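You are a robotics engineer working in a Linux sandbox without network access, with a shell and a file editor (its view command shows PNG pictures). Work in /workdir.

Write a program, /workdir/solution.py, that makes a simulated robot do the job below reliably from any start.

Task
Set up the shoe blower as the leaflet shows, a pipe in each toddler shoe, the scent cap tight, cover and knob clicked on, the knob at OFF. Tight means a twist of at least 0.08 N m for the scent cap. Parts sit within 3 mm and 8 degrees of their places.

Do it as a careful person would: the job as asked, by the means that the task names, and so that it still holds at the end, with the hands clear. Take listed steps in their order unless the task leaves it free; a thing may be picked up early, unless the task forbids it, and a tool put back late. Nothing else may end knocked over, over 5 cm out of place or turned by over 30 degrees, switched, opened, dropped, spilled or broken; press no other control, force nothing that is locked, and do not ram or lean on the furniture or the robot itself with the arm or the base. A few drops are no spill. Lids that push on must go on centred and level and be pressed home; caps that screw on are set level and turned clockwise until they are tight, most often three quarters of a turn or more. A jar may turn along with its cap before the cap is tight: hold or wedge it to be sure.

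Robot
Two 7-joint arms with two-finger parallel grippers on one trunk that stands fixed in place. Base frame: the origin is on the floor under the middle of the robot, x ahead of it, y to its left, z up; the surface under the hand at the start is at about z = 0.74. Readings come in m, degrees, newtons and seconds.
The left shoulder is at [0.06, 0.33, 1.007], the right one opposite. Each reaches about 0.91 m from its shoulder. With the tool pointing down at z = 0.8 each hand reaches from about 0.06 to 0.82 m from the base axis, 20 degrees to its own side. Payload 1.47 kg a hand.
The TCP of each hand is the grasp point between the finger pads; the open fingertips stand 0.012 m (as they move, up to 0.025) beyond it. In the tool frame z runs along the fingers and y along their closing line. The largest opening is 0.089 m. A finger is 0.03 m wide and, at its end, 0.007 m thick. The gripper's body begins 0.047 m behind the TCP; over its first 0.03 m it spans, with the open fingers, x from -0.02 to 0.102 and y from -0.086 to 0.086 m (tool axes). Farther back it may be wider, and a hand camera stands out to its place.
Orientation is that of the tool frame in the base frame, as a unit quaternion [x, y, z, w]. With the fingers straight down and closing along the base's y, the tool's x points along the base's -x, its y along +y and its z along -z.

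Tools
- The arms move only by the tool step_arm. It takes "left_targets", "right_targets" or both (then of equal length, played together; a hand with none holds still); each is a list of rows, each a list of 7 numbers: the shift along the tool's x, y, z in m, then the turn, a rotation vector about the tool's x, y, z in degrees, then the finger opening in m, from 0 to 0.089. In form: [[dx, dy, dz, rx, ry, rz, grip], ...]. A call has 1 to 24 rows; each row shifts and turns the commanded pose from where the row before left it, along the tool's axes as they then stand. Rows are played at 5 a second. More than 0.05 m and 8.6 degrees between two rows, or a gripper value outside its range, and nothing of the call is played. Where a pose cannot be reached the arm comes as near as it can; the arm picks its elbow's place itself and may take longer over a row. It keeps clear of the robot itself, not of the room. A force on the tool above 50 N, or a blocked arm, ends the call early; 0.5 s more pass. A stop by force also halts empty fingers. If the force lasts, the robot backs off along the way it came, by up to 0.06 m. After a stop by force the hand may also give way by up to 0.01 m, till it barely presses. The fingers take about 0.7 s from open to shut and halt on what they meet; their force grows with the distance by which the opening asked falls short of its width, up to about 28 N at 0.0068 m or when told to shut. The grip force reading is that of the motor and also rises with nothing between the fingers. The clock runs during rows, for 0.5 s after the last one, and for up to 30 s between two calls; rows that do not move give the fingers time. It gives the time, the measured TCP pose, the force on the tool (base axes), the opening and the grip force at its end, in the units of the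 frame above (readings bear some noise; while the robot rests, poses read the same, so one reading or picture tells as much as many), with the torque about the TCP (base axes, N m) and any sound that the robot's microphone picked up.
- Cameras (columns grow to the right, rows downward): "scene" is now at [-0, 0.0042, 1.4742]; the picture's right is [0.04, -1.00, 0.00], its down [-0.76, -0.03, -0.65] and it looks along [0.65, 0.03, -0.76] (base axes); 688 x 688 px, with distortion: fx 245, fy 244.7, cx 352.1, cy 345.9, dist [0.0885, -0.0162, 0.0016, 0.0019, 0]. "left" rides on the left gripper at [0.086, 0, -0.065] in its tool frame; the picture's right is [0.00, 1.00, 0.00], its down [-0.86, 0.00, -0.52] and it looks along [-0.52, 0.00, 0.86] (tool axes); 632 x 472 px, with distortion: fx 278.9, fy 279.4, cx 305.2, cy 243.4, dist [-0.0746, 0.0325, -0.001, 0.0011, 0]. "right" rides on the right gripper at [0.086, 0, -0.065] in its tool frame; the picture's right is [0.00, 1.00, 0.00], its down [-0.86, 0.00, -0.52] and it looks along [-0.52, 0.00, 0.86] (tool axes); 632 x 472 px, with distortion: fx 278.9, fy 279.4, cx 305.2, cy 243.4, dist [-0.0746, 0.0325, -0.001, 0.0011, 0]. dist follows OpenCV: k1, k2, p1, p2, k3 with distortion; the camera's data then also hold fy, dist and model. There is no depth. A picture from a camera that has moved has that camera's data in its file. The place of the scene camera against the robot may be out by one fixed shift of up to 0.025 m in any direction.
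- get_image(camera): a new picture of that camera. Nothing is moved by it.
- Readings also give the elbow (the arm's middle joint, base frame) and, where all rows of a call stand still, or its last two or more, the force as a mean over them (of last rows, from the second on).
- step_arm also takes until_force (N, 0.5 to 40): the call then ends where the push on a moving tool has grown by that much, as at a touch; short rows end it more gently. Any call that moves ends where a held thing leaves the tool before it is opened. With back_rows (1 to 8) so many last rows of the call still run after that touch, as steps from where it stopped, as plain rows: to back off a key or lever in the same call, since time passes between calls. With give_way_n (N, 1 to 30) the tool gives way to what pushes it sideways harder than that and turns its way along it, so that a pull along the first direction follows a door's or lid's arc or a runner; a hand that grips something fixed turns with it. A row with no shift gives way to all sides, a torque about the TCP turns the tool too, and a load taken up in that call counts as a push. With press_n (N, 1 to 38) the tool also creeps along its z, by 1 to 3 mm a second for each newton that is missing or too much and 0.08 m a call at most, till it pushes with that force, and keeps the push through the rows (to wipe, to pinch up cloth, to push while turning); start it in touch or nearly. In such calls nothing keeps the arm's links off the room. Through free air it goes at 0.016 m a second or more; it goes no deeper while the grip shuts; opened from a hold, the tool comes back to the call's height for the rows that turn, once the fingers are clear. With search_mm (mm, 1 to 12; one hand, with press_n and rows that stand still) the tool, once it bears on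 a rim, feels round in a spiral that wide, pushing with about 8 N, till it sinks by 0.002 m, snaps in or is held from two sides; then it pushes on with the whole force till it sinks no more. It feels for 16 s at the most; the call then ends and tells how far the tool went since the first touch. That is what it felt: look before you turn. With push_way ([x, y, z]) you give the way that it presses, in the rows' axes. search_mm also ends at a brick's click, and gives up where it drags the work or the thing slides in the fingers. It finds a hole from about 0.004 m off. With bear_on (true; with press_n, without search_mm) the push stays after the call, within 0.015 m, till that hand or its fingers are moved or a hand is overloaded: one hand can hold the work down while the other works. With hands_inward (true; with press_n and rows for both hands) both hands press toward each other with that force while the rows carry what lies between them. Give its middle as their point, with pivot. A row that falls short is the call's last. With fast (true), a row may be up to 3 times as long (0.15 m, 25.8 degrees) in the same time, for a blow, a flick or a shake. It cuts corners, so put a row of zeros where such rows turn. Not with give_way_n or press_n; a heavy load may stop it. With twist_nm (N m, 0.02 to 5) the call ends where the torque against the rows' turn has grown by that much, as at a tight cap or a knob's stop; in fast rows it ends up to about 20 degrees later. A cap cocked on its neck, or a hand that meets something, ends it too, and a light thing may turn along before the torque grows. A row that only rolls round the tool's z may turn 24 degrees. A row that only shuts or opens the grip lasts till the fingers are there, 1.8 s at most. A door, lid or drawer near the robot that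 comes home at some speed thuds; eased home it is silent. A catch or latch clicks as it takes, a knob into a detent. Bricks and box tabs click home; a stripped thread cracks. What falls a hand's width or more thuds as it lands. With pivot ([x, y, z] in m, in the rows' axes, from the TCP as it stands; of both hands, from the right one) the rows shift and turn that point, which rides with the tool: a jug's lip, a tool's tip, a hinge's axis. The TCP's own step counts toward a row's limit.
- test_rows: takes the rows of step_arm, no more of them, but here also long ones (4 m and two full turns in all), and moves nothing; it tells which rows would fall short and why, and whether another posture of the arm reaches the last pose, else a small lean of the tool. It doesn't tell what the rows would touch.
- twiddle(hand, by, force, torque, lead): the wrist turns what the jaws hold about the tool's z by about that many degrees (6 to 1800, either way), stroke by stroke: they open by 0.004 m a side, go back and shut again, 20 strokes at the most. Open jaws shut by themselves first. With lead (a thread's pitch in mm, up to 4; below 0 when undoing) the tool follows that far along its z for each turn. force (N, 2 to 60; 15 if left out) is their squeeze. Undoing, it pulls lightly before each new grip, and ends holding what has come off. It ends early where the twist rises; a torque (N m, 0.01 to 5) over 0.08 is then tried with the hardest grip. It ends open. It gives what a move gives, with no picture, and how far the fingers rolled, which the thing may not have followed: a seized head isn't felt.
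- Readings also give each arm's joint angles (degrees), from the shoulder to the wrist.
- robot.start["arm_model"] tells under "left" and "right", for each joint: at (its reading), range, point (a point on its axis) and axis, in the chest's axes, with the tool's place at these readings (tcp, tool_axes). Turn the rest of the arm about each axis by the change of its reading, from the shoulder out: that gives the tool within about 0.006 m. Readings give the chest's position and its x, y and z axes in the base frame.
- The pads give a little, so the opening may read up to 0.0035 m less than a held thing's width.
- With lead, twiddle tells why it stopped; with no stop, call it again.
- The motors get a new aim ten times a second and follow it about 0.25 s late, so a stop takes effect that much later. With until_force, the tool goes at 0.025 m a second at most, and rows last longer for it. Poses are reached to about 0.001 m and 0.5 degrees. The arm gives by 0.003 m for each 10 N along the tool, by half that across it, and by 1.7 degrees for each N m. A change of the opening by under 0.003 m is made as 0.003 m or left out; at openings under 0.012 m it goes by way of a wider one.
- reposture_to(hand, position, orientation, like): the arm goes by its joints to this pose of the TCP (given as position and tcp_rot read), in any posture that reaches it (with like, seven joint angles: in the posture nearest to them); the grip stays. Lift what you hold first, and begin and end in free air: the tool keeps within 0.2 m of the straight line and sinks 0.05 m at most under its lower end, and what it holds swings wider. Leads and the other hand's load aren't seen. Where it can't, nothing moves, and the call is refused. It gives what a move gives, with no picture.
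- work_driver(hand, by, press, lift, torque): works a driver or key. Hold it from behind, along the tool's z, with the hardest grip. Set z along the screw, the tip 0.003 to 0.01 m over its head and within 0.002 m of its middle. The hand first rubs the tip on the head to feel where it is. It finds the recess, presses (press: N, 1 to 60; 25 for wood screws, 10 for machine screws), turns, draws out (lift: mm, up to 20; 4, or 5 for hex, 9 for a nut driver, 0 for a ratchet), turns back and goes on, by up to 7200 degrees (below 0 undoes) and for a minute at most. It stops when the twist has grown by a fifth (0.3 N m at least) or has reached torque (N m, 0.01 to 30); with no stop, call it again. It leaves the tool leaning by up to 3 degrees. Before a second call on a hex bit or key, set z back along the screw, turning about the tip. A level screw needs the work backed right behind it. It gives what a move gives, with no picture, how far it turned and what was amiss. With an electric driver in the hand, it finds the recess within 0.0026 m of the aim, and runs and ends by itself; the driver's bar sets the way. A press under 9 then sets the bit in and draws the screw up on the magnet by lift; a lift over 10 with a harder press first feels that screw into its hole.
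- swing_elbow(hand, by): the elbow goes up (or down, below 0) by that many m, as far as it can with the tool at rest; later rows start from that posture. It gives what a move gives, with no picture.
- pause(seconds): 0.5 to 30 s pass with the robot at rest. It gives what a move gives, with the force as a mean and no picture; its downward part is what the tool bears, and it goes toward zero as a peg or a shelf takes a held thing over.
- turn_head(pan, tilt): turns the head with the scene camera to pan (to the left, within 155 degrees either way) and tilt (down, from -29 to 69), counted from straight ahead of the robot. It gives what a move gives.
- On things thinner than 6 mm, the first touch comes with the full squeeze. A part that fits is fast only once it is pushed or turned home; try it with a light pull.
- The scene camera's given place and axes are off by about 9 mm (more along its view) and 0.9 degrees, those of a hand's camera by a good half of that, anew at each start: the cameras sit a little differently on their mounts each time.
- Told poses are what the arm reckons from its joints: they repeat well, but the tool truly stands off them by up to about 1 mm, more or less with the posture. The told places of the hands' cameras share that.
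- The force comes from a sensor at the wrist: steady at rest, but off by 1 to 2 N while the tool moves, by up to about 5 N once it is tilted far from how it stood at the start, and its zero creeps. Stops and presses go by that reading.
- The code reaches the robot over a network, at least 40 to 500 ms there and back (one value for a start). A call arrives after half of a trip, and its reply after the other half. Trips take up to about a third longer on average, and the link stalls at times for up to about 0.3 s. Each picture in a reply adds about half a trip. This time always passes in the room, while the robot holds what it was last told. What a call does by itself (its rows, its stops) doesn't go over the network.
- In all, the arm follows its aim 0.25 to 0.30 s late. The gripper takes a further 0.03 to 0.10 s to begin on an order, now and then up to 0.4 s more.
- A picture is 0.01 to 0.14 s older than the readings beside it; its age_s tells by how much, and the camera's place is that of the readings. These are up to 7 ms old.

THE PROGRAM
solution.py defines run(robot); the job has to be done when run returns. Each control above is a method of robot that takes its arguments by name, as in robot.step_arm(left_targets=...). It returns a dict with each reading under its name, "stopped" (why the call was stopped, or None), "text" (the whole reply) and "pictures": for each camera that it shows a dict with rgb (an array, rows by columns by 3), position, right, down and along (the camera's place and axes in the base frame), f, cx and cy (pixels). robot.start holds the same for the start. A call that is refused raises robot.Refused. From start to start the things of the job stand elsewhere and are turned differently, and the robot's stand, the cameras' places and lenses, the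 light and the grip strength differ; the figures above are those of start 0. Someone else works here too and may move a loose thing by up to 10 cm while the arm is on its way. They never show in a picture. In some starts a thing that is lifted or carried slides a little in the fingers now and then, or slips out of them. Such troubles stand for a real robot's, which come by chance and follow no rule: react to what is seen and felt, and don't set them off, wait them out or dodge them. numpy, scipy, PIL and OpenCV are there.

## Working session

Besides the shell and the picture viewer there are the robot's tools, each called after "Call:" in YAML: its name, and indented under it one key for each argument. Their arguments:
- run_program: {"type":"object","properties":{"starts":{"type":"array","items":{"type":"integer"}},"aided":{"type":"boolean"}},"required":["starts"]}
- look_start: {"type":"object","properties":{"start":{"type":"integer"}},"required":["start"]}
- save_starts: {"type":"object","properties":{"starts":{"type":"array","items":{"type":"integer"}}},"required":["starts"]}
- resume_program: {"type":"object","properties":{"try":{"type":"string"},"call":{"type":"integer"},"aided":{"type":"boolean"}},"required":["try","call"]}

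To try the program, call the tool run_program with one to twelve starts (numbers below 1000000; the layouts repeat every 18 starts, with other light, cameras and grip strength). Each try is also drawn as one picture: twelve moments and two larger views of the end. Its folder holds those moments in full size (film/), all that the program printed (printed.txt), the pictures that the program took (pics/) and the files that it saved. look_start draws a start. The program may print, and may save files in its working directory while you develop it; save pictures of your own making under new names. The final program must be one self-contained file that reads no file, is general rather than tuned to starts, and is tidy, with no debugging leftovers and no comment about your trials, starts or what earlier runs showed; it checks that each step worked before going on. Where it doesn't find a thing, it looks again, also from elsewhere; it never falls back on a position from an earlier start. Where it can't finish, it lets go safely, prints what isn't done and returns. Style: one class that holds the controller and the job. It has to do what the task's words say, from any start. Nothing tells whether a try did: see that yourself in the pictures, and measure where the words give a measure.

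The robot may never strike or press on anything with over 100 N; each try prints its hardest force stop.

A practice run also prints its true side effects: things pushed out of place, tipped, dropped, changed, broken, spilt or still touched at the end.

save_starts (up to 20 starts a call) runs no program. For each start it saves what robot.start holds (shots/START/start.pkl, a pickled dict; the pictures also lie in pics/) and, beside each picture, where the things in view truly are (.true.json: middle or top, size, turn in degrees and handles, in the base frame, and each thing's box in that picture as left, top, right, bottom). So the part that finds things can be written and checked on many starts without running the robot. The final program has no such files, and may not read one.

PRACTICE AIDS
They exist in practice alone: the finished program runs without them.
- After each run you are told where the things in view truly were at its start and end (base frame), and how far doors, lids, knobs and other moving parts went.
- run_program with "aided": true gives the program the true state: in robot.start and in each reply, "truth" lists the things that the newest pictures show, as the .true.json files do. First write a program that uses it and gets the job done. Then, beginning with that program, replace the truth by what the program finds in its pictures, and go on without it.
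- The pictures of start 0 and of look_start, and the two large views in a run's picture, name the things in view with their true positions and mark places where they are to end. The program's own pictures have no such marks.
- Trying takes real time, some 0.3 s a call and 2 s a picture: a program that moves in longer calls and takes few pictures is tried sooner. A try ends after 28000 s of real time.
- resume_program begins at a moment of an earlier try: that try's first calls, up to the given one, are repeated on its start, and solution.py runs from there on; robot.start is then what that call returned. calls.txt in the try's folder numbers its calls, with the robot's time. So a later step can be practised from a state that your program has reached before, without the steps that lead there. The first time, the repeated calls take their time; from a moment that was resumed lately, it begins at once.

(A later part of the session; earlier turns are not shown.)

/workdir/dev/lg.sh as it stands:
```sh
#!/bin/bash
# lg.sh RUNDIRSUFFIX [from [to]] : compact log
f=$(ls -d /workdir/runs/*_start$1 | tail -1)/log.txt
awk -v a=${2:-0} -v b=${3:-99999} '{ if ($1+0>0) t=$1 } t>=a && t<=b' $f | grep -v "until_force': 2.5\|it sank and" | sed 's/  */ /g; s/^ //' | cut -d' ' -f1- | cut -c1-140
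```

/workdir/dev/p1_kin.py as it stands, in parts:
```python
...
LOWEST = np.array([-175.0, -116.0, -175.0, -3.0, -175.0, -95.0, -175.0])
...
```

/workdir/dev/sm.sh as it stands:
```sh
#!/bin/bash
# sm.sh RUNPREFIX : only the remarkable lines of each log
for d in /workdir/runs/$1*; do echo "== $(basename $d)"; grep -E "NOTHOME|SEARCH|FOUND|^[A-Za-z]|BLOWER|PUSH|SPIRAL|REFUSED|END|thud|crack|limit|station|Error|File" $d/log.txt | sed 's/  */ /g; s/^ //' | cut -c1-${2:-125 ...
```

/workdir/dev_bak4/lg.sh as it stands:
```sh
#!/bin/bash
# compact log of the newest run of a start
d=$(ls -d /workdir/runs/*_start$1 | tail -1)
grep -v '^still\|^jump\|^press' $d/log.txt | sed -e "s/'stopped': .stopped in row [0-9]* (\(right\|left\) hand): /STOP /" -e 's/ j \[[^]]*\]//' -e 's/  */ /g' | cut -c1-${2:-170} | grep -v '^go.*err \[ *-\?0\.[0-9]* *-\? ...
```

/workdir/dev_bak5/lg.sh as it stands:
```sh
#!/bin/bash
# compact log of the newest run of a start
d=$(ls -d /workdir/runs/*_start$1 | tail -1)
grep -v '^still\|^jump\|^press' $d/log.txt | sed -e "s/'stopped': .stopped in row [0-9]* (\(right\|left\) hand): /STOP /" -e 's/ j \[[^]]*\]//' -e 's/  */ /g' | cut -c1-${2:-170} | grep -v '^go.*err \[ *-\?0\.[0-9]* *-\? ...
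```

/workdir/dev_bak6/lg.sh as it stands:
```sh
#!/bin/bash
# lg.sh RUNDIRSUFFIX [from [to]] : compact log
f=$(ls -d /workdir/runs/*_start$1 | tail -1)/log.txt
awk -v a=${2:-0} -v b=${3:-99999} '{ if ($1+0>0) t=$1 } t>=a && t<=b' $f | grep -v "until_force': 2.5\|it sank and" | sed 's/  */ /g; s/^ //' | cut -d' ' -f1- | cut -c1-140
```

```bash
cd /workdir && for s in 49 50 51; do echo == $s; grep -E "HOME knob|PLAN knob|put|snap|pop" runs/019_start$s/log.txt | sed 's/  */ /g' | awk '/PLAN knob/{f=1} f{print} /[0-9] HOME knob/{exit}' | uniq | tail -8 | cut -c1-130; done; dev/sm.sh 019_start51 120 | tail -9; dev/lg.sh 51 90 300 | grep -v "fit pick" | cut -c1-130
```

```text
== 49
 738 428 put (-2.1 0.7 -3.1) 2.6
 749 435 NOTHOME knob 0.7 0.9 1.5
 797 459 NOTHOME knob 0.3 1.7 6.0
 797 459 PLAN knob R 5.2 w31 (61.8 -139.9 57.1) l20>50 h-128 -> seat (62.0 -140.0 55.4) l19>45 h-134 cpu0
 869 505 put (-2.1 -1.1 -3.4) 2.6
 880 512 NOTHOME knob 0.6 1.5 4.5
 912 527 ! step {'press_n': 38} the arm was blocked; the commanded pose is no snap
 933 539 HOME knob 0.3 0.3 4.5
== 50
 346 212 PLAN knob R 5.5 w31 (-116.9 -289.1 17.7) l19>168 h-11 -> seat (62.1 -140.0 55.4) l19>15 h-164 cpu0
 414 262 put (-1.8 -0.6 -5.3) 1.9
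 424 269 NOTHOME knob 0.5 1.5 0.0
 460 291 NOTHOME knob 0.5 1.8 6.0
 460 291 PLAN knob R 5.2 w31 (61.6 -139.8 57.2) l20>51 h-128 -> seat (62.1 -140.0 55.4) l19>45 h-134 cpu0
 517 335 ! step {'press_n': 29} snap
 524 339 put (-2.2 -0.5 -4.8) 2.5
 535 347 HOME knob 0.4 0.7 4.5
== 51
 465 293 PLAN knob R 5.2 w31 (-119.8 -330.3 17.7) l10>39 h39 -> seat (62.1 -139.9 55.4) l10>15 h15 cpu0
 531 337 put (-0.5 -0.2 -4.0) 1.3
 544 345 NOTHOME knob 0.5 1.5 0.0
 584 369 NOTHOME knob 0.5 1.9 0.0
 615 385 ! step {'press_n': 30} snap
 636 399 HOME knob 0.3 0.7 4.5
red shoe: it slipped out of the fingers
1368 924 SEARCH red shoe (-103.2 54.0 146.3)
1382 933 FOUND (-143.8 50.9 6.0) t0 0.46 T(0.2 0.2 0.0) t0/0 p128
1382 933 NOTHOME red shoe 21.1 0.0 0.7
1702 1182 PLAN pipe R 10.5 w21 (97.2 -570.3 12.5) l39>50 h-127 -> station (0.1 -150.0 120.0) l54>-44 h-44 cpu1
1767 1233 NOTHOME pipe 6.2 0.5 46.0
1767 1233 NOTHOME pipe 6.2 0.5 46.0
The shoe blower is set up.
1901 1325 END cpu 99 mem 323
113 55 fit held p12 0.40 g0 (-0.2 0.6 0.5) (0.3 0.0 0.4) T(-0.8 -0.1 -0.5) t0/1
118 60 fit held p13 0.38 g0 (-0.3 -0.7 0.1) (-0.0 0.1 -0.1) T(-0.3 0.7 -0.5) t0/0
142 66 SPIRAL [[0.0004, -0.0015, -0.0073]]
162 77 put (0.4 -0.7 -2.8) 1.4
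171 84 fit exam p15 0.57 g1 (-1.6 0.3 2.5) 6.3 T(-0.7 0.1 -0.4) t6/4
171 84 NOTHOME cartridge 0.7 0.3 5.8
171 84 NOTHOME cartridge 0.7 0.3 5.8
171 84 PLAN cartridge L 5.4 w23 (61.3 -20.1 66.6) l14>-47 h136 -> seat (62.0 -19.9 66.3) l19>-44 h135 cpu0
201 107 fit held p19 0.48 g1 (-0.3 -0.5 3.3) (0.3 9.2 0.2) T(-2.1 1.9 -3.2) t9/12
207 112 fit held p20 0.40 g0 (0.2 0.2 0.4) (0.1 0.0 0.1) T(-3.0 2.5 -3.1) t0/3
210 115 fit held p21 0.43 g0 (-0.2 0.1 -0.2) (0.0 0.1 0.0) T(-3.2 2.4 -3.1) t0/3
228 127 ! step {'press_n': 38} the arm was blocked; the commanded pose is no 
233 128 ! step {'press_n': 38} the arm was blocked; the commanded pose is no 
237 129 ! step {'press_n': 38} the arm was blocked; the commanded pose is no 
241 130 ! step {'press_n': 38} the arm was blocked; the commanded pose is no 
246 131 put (-12.0 11.0 -1.9) 13.4
255 138 fit exam p23 0.59 g2 (1.2 -1.3 18.7) 13.3 T(-0.3 -0.4 0.7) t26/26
255 138 NOTHOME cartridge 6.1 18.4 26.3
255 138 NOTHOME cartridge 6.1 18.4 26.3
255 138 PLAN cartridge L 4.5 w23 (57.7 -15.7 84.7) l28>-89 h24 -> seat (62.0 -19.9 66.3) l19>-44 h135 cpu1
290 164 fit held p27 0.31 g0 (0.1 -0.3 0.2) (-0.2 -0.0 -0.3) T(-0.5 0.2 0.1) t0/1
295 169 fit held p28 0.31 g0 (0.2 -0.1 -0.2) (-0.1 0.0 -0.1) T(-0.2 0.8 0.4) t0/1
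```

```bash
cd /workdir
dev/lg.sh 49 1255 1330 | cut -c1-150; grep -n "" runs/019_start49/moves.txt | awk '{split($1,a,":"); if (a[2]>=755 && a[2]<=768) print}' | cut -d: -f2- | cut -c1-150; dev/lg.sh 50 1170 1250 | cut -c1-150
```

```text
1258 729 fit pick p88 0.57 g0 (0.1 -0.1 0.0) 0.0 T(-0.5 0.1 0.0) t0/0
riser: the arm doesn't get there
1292 752 fit held p90 0.62 g0 (0.1 0.2 0.0) (0.0 0.1 0.0) T(-0.0 -0.5 0.0) t0/0
1296 755 fit held p91 0.59 g0 (-0.2 0.1 -0.3) (-0.1 -0.1 -0.1) T(0.2 0.4 0.1) t0/0
1301 759 put (0.7 0.2 0.5) 0.3
1315 768 fit exam p93 0.71 g0 (-0.2 -0.4 -0.4) 4.2 T(0.6 -0.3 0.1) t0/0
1315 768 NOTHOME riser 402.4 -45.0 0.0
1315 768 PLAN riser L 3.1 w30 (-299.5 -118.8 25.0) l0>85 h85 -> seat (-0.0 150.0 70.0) l0>-134 h-134 cpu1
1325 774 fit pick p94 0.71 g0 (-0.3 0.3 0.0) 0.0 T(0.3 0.0 0.0) t0/0
1330 779 fit pick p95 0.71 g0 (-0.1 -0.0 0.0) 0.0 T(0.2 -0.0 0.0) t0/0
756 1298 step l  (-298.7 -116.2 56.0) F (-0.1 0.1 -0.1) M [-0.02, -0.03, 0.03] w29.1   
757 1299 step l  (-299.7 -116.8 55.0) F (-0.3 -0.2 -0.3) M [0.03, -0.06, 0.04] w29.1   
758 1300 step l  (-298.7 -116.7 54.9) F (-0.5 0.1 -0.1) M [-0.01, -0.09, 0.04] w29.1   
759 1302 step l {'until_force': 2.5} (-298.2 -116.3 52.4) F (0.0 0.2 0.4) M [0.04, -0.03, 0.03] w29.1  the force on the tool changed by as much as w 
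760 1303 step l  (-298.3 -116.4 52.4) F (-0.1 0.2 -0.1) M [-0.02, -0.02, 0.04] w41.8   
761 1305 step l  (-292.0 -106.0 121.2) F (-0.4 0.1 -0.1) M [-0.01, -0.08, 0.04] w41.8   
764 1308 step l  (-291.9 -105.5 130.1) F (-0.1 0.4 -0.3) M [-0.07, -0.02, 0.03] w41.8   
765 1313 repo l  (-291.9 -76.4 129.0) F (-0.1 0.4 -0.1) M [-0.06, -0.03, 0.03] w41.8 [-69, 15, 107, 142, -3, 36, 120]  
766 1314 step l  (-291.8 -76.6 124.6) F (-0.9 -0.1 -0.2) M [0.01, -0.13, 0.06] w41.8   
1177 798 put (-1.0 0.7 -0.5) 0.9
1187 805 fit exam p107 0.70 g0 (-0.3 -0.2 0.3) 0.9 T(0.1 -0.6 0.2) t0/0
1187 805 HOME riser 0.7 0.2 0.1
1187 805 PLAN red shoe L 3.2 w44 (-205.3 346.4 8.0) l0>-169 h-169 -> seat (-123.1 149.9 6.0) l0>0 h0 cpu1
1199 813 fit pick p108 0.49 g0 (-1.1 -0.8 0.0) 0.1 T(-1.7 -0.2 0.0) t0/0
1204 818 fit pick p109 0.46 g0 (-0.1 0.0 0.0) 0.0 T(-1.8 -0.2 0.0) t0/0
1227 835 fit held p111 0.31 g0 (0.5 -0.3 -1.7) (0.1 -2.1 0.2) T(6.4 -0.0 -0.1) t2/3
1232 840 fit held p112 0.32 g0 (0.2 0.3 -0.2) (-0.3 0.6 -0.1) T(6.3 0.4 -0.3) t1/1
1236 844 put (0.3 0.2 1.6) 0.2
1247 852 fit exam p114 0.46 g0 (-4.5 -0.9 -0.9) 0.1 T(0.5 -0.3 0.1) t0/0
1247 852 NOTHOME red shoe 4.1 0.0 0.2
1247 852 NOTHOME red shoe 4.1 0.0 0.2
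1247 852 PLAN red shoe L 3.1 w44 (-127.2 149.6 6.0) l0>-179 h-179 -> seat (-123.1 149.9 6.0) l0>-179 h-179 cpu1
```

```bash
cd /workdir && wc -l dev/p*.py && cat dev/mk.sh
```

```text
   94 dev/p0_head.py
   55 dev/p1_kin.py
  108 dev/p2_mesh.py
  370 dev/p3_vision.py
  182 dev/p4_things.py
  202 dev/p5_plan.py
  750 dev/p6_job.py
 1761 total
#!/bin/bash
# mk.sh final | mk.sh dbg [seat indices as python list]
cd /workdir/dev; P="p0_head.py p1_kin.py p2_mesh.py p3_vision.py p4_things.py p5_plan.py p6_job.py"
if [ "$1" = final ]; then cat $P > ../solution.py; else (cat $P dbg.py; echo "ONLY = ${2:-None}") > ../solution.py; fi
cd ..; python3 -c "import solution" && wc -l solution.py
```

```bash
cd /workdir && sed -n 1,420p dev/p6_job.py
```

```text
# ---------------------------------------------------------------- the job

CAMERA_AT, CAMERA_ALONG = np.array([0.086, 0.0, -0.0645]), np.array([-0.5165, 0.0, 0.8563])
CRUISE = TABLE + 0.105
PARKING = {hand: hand_at((0.38, 0.42 * SIDE[hand], 1.03), 180) for hand in HANDS}
# Camera places (x, y, height, heading, pitch) and the zones that they show, all counted from the blower.
SURVEY = {"left": ((-0.21, 0.02, 0.25, 0, 12), (-0.31, 0.22, 0.32, 35, 0), (-0.06, 0.17, 0.29, 85, 0), (-0.10, 0.44, 0.32, -65, 0)),
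          "right": ((-0.21, -0.16, 0.25, 55, 12), (-0.33, -0.34, 0.32, -20, 0), (-0.12, -0.17, 0.28, -85, 0), (-0.06, -0.56, 0.29, 80, 0))}
ZONES, ZONE_SIZE = np.array([(-0.02, 0.39, 0.0), (-0.12, -0.38, 0.0)]), np.array([0.34, 0.22, 0.0])
STEADY = np.array([MM, MM, MM, 0.002, 0.002, 0.002])
RESTING = np.array([1.5 * MM, 1.5 * MM, 0.1 * MM, 0.001, 0.001, 0.04])
GUIDED = np.array([0.3 * MM, 0.3 * MM, 4 * MM, 0.003, 0.003, 0.01])
HELD = np.array([0.8 * MM, 0.8 * MM, 0.8 * MM, 0.01, 0.015, 0.02])
SLIPPED = np.array([6 * MM, 1.5 * MM, 6 * MM, 0.02, 0.2, 0.04])


def make_place(pose, depth=0.0):
    """A place to put a part: how deep it goes in, how much of that takes a push, and the kind that belongs there for good."""
    return Record(pose=pose, depth=depth, snug=0.0, kind=None, flaw=0.0)


def make_seat(kind, at, z, depth=0.0, snug=0.0, turn=0.0, settling=np.eye(4)):
    """A part's place on the blower, and how the part moves after it is put there."""
    local = shift(np.multiply((*at, z), MM)) @ spin(2, turn)
    return Record(pose=None, depth=depth * MM, snug=snug * MM, kind=kind, flaw=0.0, local=local, settling=settling,
                  part=None, fast=False, pushes=0, tries=0, done=False)


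def leaflet_order():
    droop = shift(-8 * MM, 0, 1.7 * MM) @ spin(1, -9)
    return [make_seat(CARTRIDGE, NECK, 66.3, 25, 19), make_seat(FILTER, SLOT, 67.4, 27, 19), make_seat(KNOB, SHAFT, 55.4, 10.5, 2),
            make_seat(CAP, NECK, 82, 3.7, settling=shift(0, 0, -6 * MM)), make_seat(COVER, SLOT, 79.5, 7, 3),
            *[make_seat(RISER, (0, y), 70, 19.7) for y in SPIGOTS],
            *[make_seat(RED_SHOE if y > 0 else BLUE_SHOE, (SHOE_X, y), 6, turn=180) for y in sorted(SPIGOTS, key=abs, reverse=True)],
            *[make_seat(PIPE, (0, y), 120, 16.5, settling=droop) for y in SPIGOTS]]


class ShoeBlowerJob:
    """Moves the arms, keeps track of the things and sets the blower up. A step that goes wrong raises RuntimeError."""

    def __init__(self, robot):
        self.robot, self.state = robot, robot.start
        self.grip = dict.fromkeys(HANDS, OPEN)
        self.errors = {camera: np.zeros(10) for camera in ("scene", *HANDS)}
        self.white = dict.fromkeys(self.errors, (200, 197, 180))
        self.seats, self.things, self.views = leaflet_order(), [], []
        self.blower, self.load, self.last_seen = None, None, {}
        self.busy, self.snapped = set(HANDS), False

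    # ------------------------------------------------------------ moving

    def tool(self, hand):
        return pose_of(self.state[hand + "_position"], Rotation.from_quat(self.state[hand + "_tcp_rot"]).as_matrix())

    def force(self, hand):
        return np.array(self.state[hand + "_wrist_force"])

    def others(self, *but):
        return [thing for thing in self.things if not any(thing is other for other in but)]

    def scene(self, *but):
        return scene_of(self.others(*but, self.load and self.load.thing))

    def step(self, hand, changes, **options):
        """Plays changes of the tool's pose, and tells why they were stopped, if they were."""
        turns = Rotation.from_matrix(changes[:, :3, :3]).as_rotvec(degrees=True)
        rows = np.c_[changes[:, :3, 3], turns, np.full(len(changes), self.grip[hand])].tolist()
        for first in range(0, len(rows), 24):
            try:
                self.state = self.robot.step_arm(**{hand + "_targets": rows[first:first + 24]}, **options)
            except self.robot.Refused as refusal:
                raise RuntimeError(f"a move was refused ({refusal})") from refusal
            self.snapped |= any(sound in str(self.state.get("heard")) for sound in ("snap", "click"))
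            self.check_load()
            if self.state["stopped"]:
                break
        return self.state["stopped"]

    def stay(self, hand, rows, **options):
        return self.step(hand, shift(np.zeros((rows, 3))), **options)

    def set_grip(self, hand, opening):
        if self.grip[hand] != opening:
            self.grip[hand] = opening
            self.stay(hand, 1)

    def check_load(self):
        if self.load and self.state[self.load.hand + "_gripper_width"] < 0.5 * self.load.grasp.width:
            thing = self.load.thing
            thing.pose = self.tool(self.load.hand)
            self.release()
            self.lose(thing, "it slipped out of the fingers")

    def glide(self, hand, goal, stride=0.035, **until):
        """Moves in a straight line, or only until the tool feels a given force or twist; tells whether it did."""
        start = self.tool(hand)
        distance, angle = gap(start, goal)
        poses = np.array([blend(start, goal, share) for share in np.linspace(0, 1, int(max(distance / stride, angle / 7)) + 2)])
        stopped = self.step(hand, inverse(poses[:-1]) @ poses[1:], **until)
        if stopped and not until:
            raise RuntimeError(stopped)
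        return bool(stopped)

    def settle(self, hand, goal):
        """Moves in a straight line and makes up for what the arm falls short by."""
        for _ in range(3):
            distance, angle = gap(self.tool(hand), goal)
            if distance < 0.4 * MM and angle < 0.4:
                return
            self.glide(hand, goal)
        if gap(self.tool(hand), goal)[0] > 2.5 * MM:
            raise RuntimeError("the arm doesn't get there")

    def press(self, hand, newtons, rows=6, **options):
        down = (-UP @ self.tool(hand)[:3, :3]).tolist()
        return self.stay(hand, rows, press_n=newtons, push_way=down, **(options or {"give_way_n": 1}))

    def ease(self, hand, idle):
        """Takes back a push until the force reads as it did in free air."""
        for _ in range(4):
            push = self.force(hand) - idle
            if np.linalg.norm(push) < 3:
                return
            if push[2] > 8:
                self.press(hand, push[2] / 3)
            else:
                self.step(hand, shift([np.clip(push, -8, 8) @ self.tool(hand)[:3, :3] * 0.2 * MM]))

    def load_points(self):
        return apply(self.load.hold, self.load.thing.kind.mesh.skin[::12]) if self.load else np.zeros((0, 3))

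    def aloft(self, hand, pose):
        """The pose raised until the fingers and their load pass over loose things, as far as the arm reaches."""
        lowest = apply(pose, np.r_[self.load_points(), [[0, 0, 0.025]]])[:, 2].min()
        poses = shift(np.outer(np.linspace(max(CRUISE - lowest, 0), 0, 6), UP)) @ pose
        return poses[np.argmax(np.isfinite(postures(hand, poses)[1].min(1)))]

    def travel(self, hand, goal):
        """Brings a hand to a pose from above, with the other hand out of its way."""
        for other in self.busy - {hand}:
            self.park(other)
        self.busy.add(hand)
        top = self.aloft(hand, goal)
        self.swing(hand, top)
        return top

    def park(self, hand):
        self.swing(hand, PARKING[hand])
        self.busy.discard(hand)

    def swing(self, hand, goal):
        """Rises, then goes by the joints along a path that is free."""
        rise = self.aloft(hand, self.tool(hand))
        if gap(rise, self.tool(hand))[0] > 5 * MM:
            self.glide(hand, rise)
        scene, (joints, strain) = self.scene(), postures(hand, goal, 2.0)
        strain = strain + np.abs(joints - self.state[hand + "_joint angles"]).sum(1) / 300
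        strain[np.isfinite(strain)] += 10 * (arm_clearance(forward(hand, joints[np.isfinite(strain)])[1], scene) < 0.012)
        opening = np.clip(self.state[hand + "_gripper_width"], 0, OPEN)
        paths = (joint_path(hand, np.array(self.state[hand + "_joint angles"]), joints[index], *detour)
                 for index, detour in product(np.argsort(strain)[:12:4], DETOURS) if np.isfinite(strain[index]))
        free = (path for path in paths if is_free(hand, path, opening, self.load_points(), scene))
        if not any(self.follow(hand, path[1:], goal) for path in islice(free, 5)):
            raise RuntimeError("no free way was found")

    def follow(self, hand, path, goal):
        """Goes through postures, the last of which reaches the goal; tells whether the robot accepted them."""
        for joints, pose in zip(path, [*forward(hand, path)[0][:-1], goal]):
            try:
                self.state = self.robot.reposture_to(hand=hand, position=pose[:3, 3].tolist(), like=joints.tolist(),
                                                     orientation=Rotation.from_matrix(pose[:3, :3]).as_quat().tolist())
            except self.robot.Refused:
                return False
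            self.check_load()
            if self.state["stopped"]:
                raise RuntimeError(self.state["stopped"])
        return True

    # ------------------------------------------------------------ looking

    def view_of(self, camera, picture):
        hand, view = camera if camera in HANDS else HANDS[0], make_view(picture)
        view.tool, view.opening = self.tool(hand), self.state[hand + "_gripper_width"]
        return settle_view(view, self.errors[camera], self.white[camera])

    def snap(self, camera):
        self.state = self.robot.pause(seconds=0.5)
        self.check_load()
        return self.view_of(camera, self.robot.get_image(camera=camera)["pictures"][camera])

    def snap_from(self, hand, pose):
        if gap(self.travel(hand, pose), pose)[0] > MM:
            self.glide(hand, pose)
        return self.snap(hand)

    def look(self, point, earlier, distance):
        """A picture of a point from a side that the earlier ones don't show, or None if the hands can't get one."""
        heading, pitch = np.array(list(product(range(0, 360, 20), (-12, 0, 14)))).T
        tools = hand_at(point, heading, pitch) @ shift(-CAMERA_AT - distance * CAMERA_ALONG)
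        scene, ways = self.scene(), -tools[:, :3, :3] @ CAMERA_ALONG
        sight = scene.tree.query(point + ways[:, None] * np.arange(0.04, distance, 0.008)[:, None], distance_upper_bound=0.04)[0]
        cost = 2 * np.exp(-np.square(sight / 0.012)).sum(1) + (pitch < 0)
        for view in earlier:
            cost += 8 * np.exp(-np.sum((ways - unit(view.pose[:3, 3] - point)) ** 2, 1) / 0.6) * shows(view, point)
        cost = cost + [efforts(tools, self.grip[hand], scene, TABLE + 0.07, [hand])[0] + 2 * (hand not in self.busy)
                       + gap(tools, self.tool(hand))[1] / 120 + 30 * np.maximum(-SIDE[hand] * tools[:, 1, 3] - 0.05, 0) for hand in HANDS]
        for side, index in zip(*np.unravel_index(np.argsort(cost, None)[:4], cost.shape)):
            if np.isfinite(cost[side, index]):
                with suppress(RuntimeError):
                    return self.snap_from(HANDS[side], tools[index])
        return None

    def screens(self, but):
        return screens_of(self.others(but))

    def blower_near(self, point, views):
        """The blower's pose as some pictures show it around a point."""
        mesh, pose = around(BLOWER.mesh, apply(inverse(self.blower.pose), point[None]), 0.1), self.blower.pose
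        return best_fit(mesh, views, self.screens(self.blower), [(pose, STEADY, FINE), (pose, SLID, WIDE)])[1]

    def anchor(self, view, point):
        """Makes up for a posture's own small error by the blower's edges around a point, and returns the change."""
        change = self.blower.pose @ inverse(self.blower_near(point, [view]))
        view.pose, view.tool, view.hand = change @ view.pose, change @ view.tool, apply(change, view.hand)
        return change

    def move_blower(self, pose):
        pose = shift(*pose[:2, 3], TABLE) @ spin(2, yaw_of(pose))
        for seat in self.seats:
            seat.pose = pose @ seat.local
            if seat.done:
                seat.part.pose = pose @ inverse(self.blower.pose) @ seat.part.pose
        self.blower.pose = pose

    def blower_views(self):
        """Ever more pictures that may show the blower."""
        for camera, picture in self.robot.start["pictures"].items():
            if camera in HANDS:
                yield self.view_of(camera, picture)
        for hand in HANDS:
            self.park(hand)
        yield self.snap("scene")
        for hand, heading in product(HANDS, (0, 35, -35)):
            with suppress(RuntimeError):
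                yield self.snap_from(hand, hand_at((0.42, 0.18 * SIDE[hand], 1.08), heading))

    def find_blower(self):
        for view in self.blower_views():
            match, pose = spot_blower(view)
            if match > 0.45:
                self.blower = Record(kind=BLOWER, pose=pose)
                self.things.append(self.blower)
                return
        raise RuntimeError("the blower wasn't found")

    def survey(self):
        """Looks at the blower and at both sides of it, which also calibrates the hands' cameras."""
        poses = []
        for hand, places in SURVEY.items():
            views, errors, pose = [], self.errors[hand], None
            for *position, heading, pitch in places:
                with suppress(RuntimeError):
                    views.append(self.snap_from(hand, self.blower.pose @ hand_at(position, heading, pitch) @ shift(-CAMERA_AT)))
                    if pose is None:
                        match, pose = spot_blower(views[0])
                        pose = pose if match > 0.35 else self.blower.pose
                    errors, pose = calibrate(views, errors, pose, (12, 8, 5.5, 4, 2.5, 1.5))
                    self.white[hand] = deck_colour(views, pose)
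                    views = [settle_view(view, errors, self.white[hand]) for view in views]
            if len(views) < 2:
                raise RuntimeError(f"the {hand} hand can't get a look at the blower")
            self.errors[hand], pose = calibrate(views, errors, pose, (2.5, 1.5, 1, 1))
            self.views += [settle_view(view, self.errors[hand], self.white[hand]) for view in views]
            poses.append(pose)
        self.move_blower(blend(*poses, 0.5))
        for kind in PARTS:
            self.find(kind, apply(self.blower.pose, ZONES), ZONE_SIZE, 0.07)
        self.things += spot_tray(self.views, self.things)
        for kind in PARTS:
            alike = self.all_of(kind) or [thing for thing in self.things if thing.kind.name not in ("red shoe", "blue shoe")] or [self.blower]
            self.search(kind, np.median([thing.pose[:3, 3] for thing in alike], 0))

    def all_of(self, kind):
        return [thing for thing in self.things if thing.kind is kind]

    def find(self, kind, spots, size, height):
        """Adds the missing things of a kind that the fresh pictures show around these spots."""
        missing, found = kind.count - len(self.all_of(kind)), []
        for spot in spots:
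            views = [view for view in self.views if shows(view, spot)][-6:]
            if len(views) > 1 and missing:
                found += seek(kind, views, spot - size, spot + size + height * UP, self.things, missing)
        for thing in sorted(filter(self.can_rest, found), key=lambda thing: -thing.score)[:missing]:
            self.things.append(thing)
            thing.pose = self.rested(kind, thing.pose)

    def can_rest(self, thing):
        """Whether something bears a thing up, other than the leaflet, whose drawings look like the parts."""
        points = apply(thing.pose, thing.kind.mesh.skin)
        x, y, _ = apply(inverse(self.blower.pose), points).mean(0)
        borne = points[:, 2].min() < TABLE + 0.016 or self.scene().tree.query(points)[0].min() < 6 * MM
        return borne and (x < 0.11 or abs(y) > 0.225)

    def rested(self, kind, pose):
        on_mat = np.all(np.abs((inverse(self.blower.pose) @ pose)[:2, 3] + (0.12, 0)) < (0.1, 0.215))
        return pose if kind is PIPE else rested(kind, pose, [TABLE + MAT] if on_mat else SUPPORTS)

    def search(self, kind, near):
        """Looks until all things of a kind are known: first around a point, then all over the table."""
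        near = np.r_[near[:2], TABLE]
        spots = apply(self.blower.pose, lattice((-0.32, -0.1, 0.12), np.arange(-0.5, 0.5, 0.23), [0]))
        spots = sorted(spots, key=lambda spot: np.linalg.norm(spot - near))
        for spot, looks in ((near, 6), *((spot, 3) for spot in spots)):
            for _ in range(looks):
                if len(self.all_of(kind)) == kind.count:
                    return
                view = self.look(spot + 0.02 * UP, self.views, 0.29)
                self.views = self.views[-9:] + [view] * (view is not None)
                if sum(shows(view, spot) for view in self.views) > 2:
                    self.find(kind, [spot], np.array([0.2, 0.2, 0]), 0.12)
        if len(self.all_of(kind)) < kind.count:
            raise RuntimeError(f"a {kind.name} wasn't found")

    def lose(self, thing, trouble):
        """Forgets a thing, so that it will be sought anew."""
        self.things, self.views, self.last_seen[thing.kind.name] = self.others(thing), [], thing.pose[:3, 3]
        self.unseat(thing)
        raise RuntimeError(trouble)

    def unseat(self, thing, but=None):
        for seat in self.seats:
            if seat.part is thing and seat is not but:
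                seat.part, seat.done = None, False

    def relocate(self, thing, views, guesses):
        """Fits a thing anew; one that the pictures don't bear out is lost."""
        score, thing.pose = best_fit(thing.kind.mesh, views, self.screens(thing), guesses)
        if score < 0.9 * thing.kind.least:
            self.lose(thing, "it isn't where it was")
        if thing.kind is KNOB:
            thing.pose = turned_to_marks(KNOB, thing.pose, views)

    def examine(self, part, place, views):
        """Sees from two sides how a part has come to rest at a place."""
        point = apply(part.pose, part.kind.mesh.skin).mean(0)
        while len(views) < 2:
            views.append(self.look(point, views, 0.2))
            if views[-1] is None:
                raise RuntimeError("it can't be seen")
        if place.kind or place.depth:
            seen = self.blower_near(point, views)
            if np.linalg.norm((apply(seen @ inverse(self.blower.pose), point[None])[0] - point)[:2]) > 2.5 * MM:
                self.move_blower(seen)
            for view in views:
                self.anchor(view, point)
        ends = place.pose @ part.kind.twins
        guided = pose_of(np.r_[place.pose[:2, 3], part.pose[2, 3]], ends[gap(ends, part.pose)[1].argmin(), :3, :3])
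        likely = (guided, GUIDED, WIDE[2:]) if place.depth else (self.rested(part.kind, part.pose), SLID, WIDE[2:])
        self.relocate(part, views, [likely] * (part.kind is not PIPE) + [(part.pose, LOOSE, FINE), (part.pose, LOOSE, WIDE)])
        if not place.depth:
            part.pose = self.rested(part.kind, part.pose)

    # ------------------------------------------------------------ carrying

    def stations(self, thing):
        """Poses in which a part can be set down for a new grasp."""
        scene, front = self.scene(thing), apply(self.blower.pose, np.array([[-0.3, 0.0, 0.0]]))[0] * (1, 0, 1)
        spots = front + lattice((0, -0.04, -0.08), np.arange(-0.2, 0.21, 0.04), [0])
        room = np.minimum(scene.tree.query(spots)[0], np.linalg.norm(thing.kind.hull, axis=1).max() / 2 + 0.05)
        poses = [shift(spots[np.argmax(room - 0.1 * np.linalg.norm(spots - front, axis=1))]) @ stance for stance in thing.kind.stances]
        stations = [make_place(pose) for pose in poses]
        if thing.kind is PIPE and all(seat.done for seat in self.seats if seat.kind is not PIPE):
            stations += [make_place(seat.pose @ spin(2, turn), seat.depth)
                         for seat in self.seats if seat.kind is PIPE and not seat.done for turn in (0, 45, -45, 90, -90)]
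        skin = thing.kind.mesh.skin[::4]
        skin = skin[skin[:, 0] < -0.03] if thing.kind is PIPE else skin
        return [station for station in stations if scene.tree.query(apply(station.pose, skin), distance_upper_bound=0.01)[0].min() > 3 * MM]

    def goals(self, seat):
        """The seat; the cover may also be laid on leaning away from the leaflet."""
        lean = shift(0, 0, -0.0145) @ spin(1, -3.5) @ shift(0, 0, 0.0145)
        return [seat] + [Record(**{**vars(seat), "pose": seat.pose @ lean, "flaw": 1.0})] * (seat.kind is COVER)

    def spare(self, kind):
        return [thing for thing in self.all_of(kind) if not any(seat.done and seat.part is thing for seat in self.seats)]

    def plan(self, seat):
        parts = [seat.part] if seat.part else self.spare(seat.kind)
        carry = min((first_carry(part, self.goals(seat), self.stations(part), self.scene(part)) for part in parts), key=lambda carry: carry.cost)
        seat.part = carry.thing
        return carry if np.isfinite(carry.cost) else self.clearing(seat)

    def clearing(self, seat):
        """A carry that takes a neighbour out of the way of a seat's part."""
        part = seat.part
        loose = [thing for kind in PARTS for thing in (self.all_of(kind) if kind is PIPE else self.spare(kind)) if thing is not part]
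        near = sorted(loose, key=lambda thing: thing.kind.tree.query((inverse(thing.pose) @ part.pose)[:3, 3])[0])[:5]
        for group in [[thing] for thing in near] + [near[:count] for count in range(2, 6)]:
            if np.isfinite(first_carry(part, self.goals(seat), self.stations(part), self.scene(part, *group)).cost):
                for thing in reversed(group):
                    carry = first_carry(thing, self.stations(thing), [], self.scene(thing))
                    if np.isfinite(carry.cost):
                        return carry
        self.lose(part, "no grasp brings it to its place")

    def reach_for(self, carry):
        """Brings the open fingers round a part, fitting it anew on the way."""
        hand, thing, grasp = carry.hand, carry.thing, carry.grasp
        thing.pose, views = carry.start, []
        self.travel(hand, thing.pose @ grasp.pose @ shift(0, 0, -STAND_OFF))
        self.set_grip(hand, grasp.opening)
        for back in (STAND_OFF, 0.035):
            self.settle(hand, thing.pose @ grasp.pose @ shift(0, 0, -back))
            views.append(self.snap(hand))
            self.relocate(thing, views, [(carry.start, RESTING, FINE), (carry.start, SLID, WIDE)])
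            distance, angle = gap(thing.pose, carry.start)
            if distance > 5 * MM or angle > 10:
                self.lose(thing, "it has moved")
```

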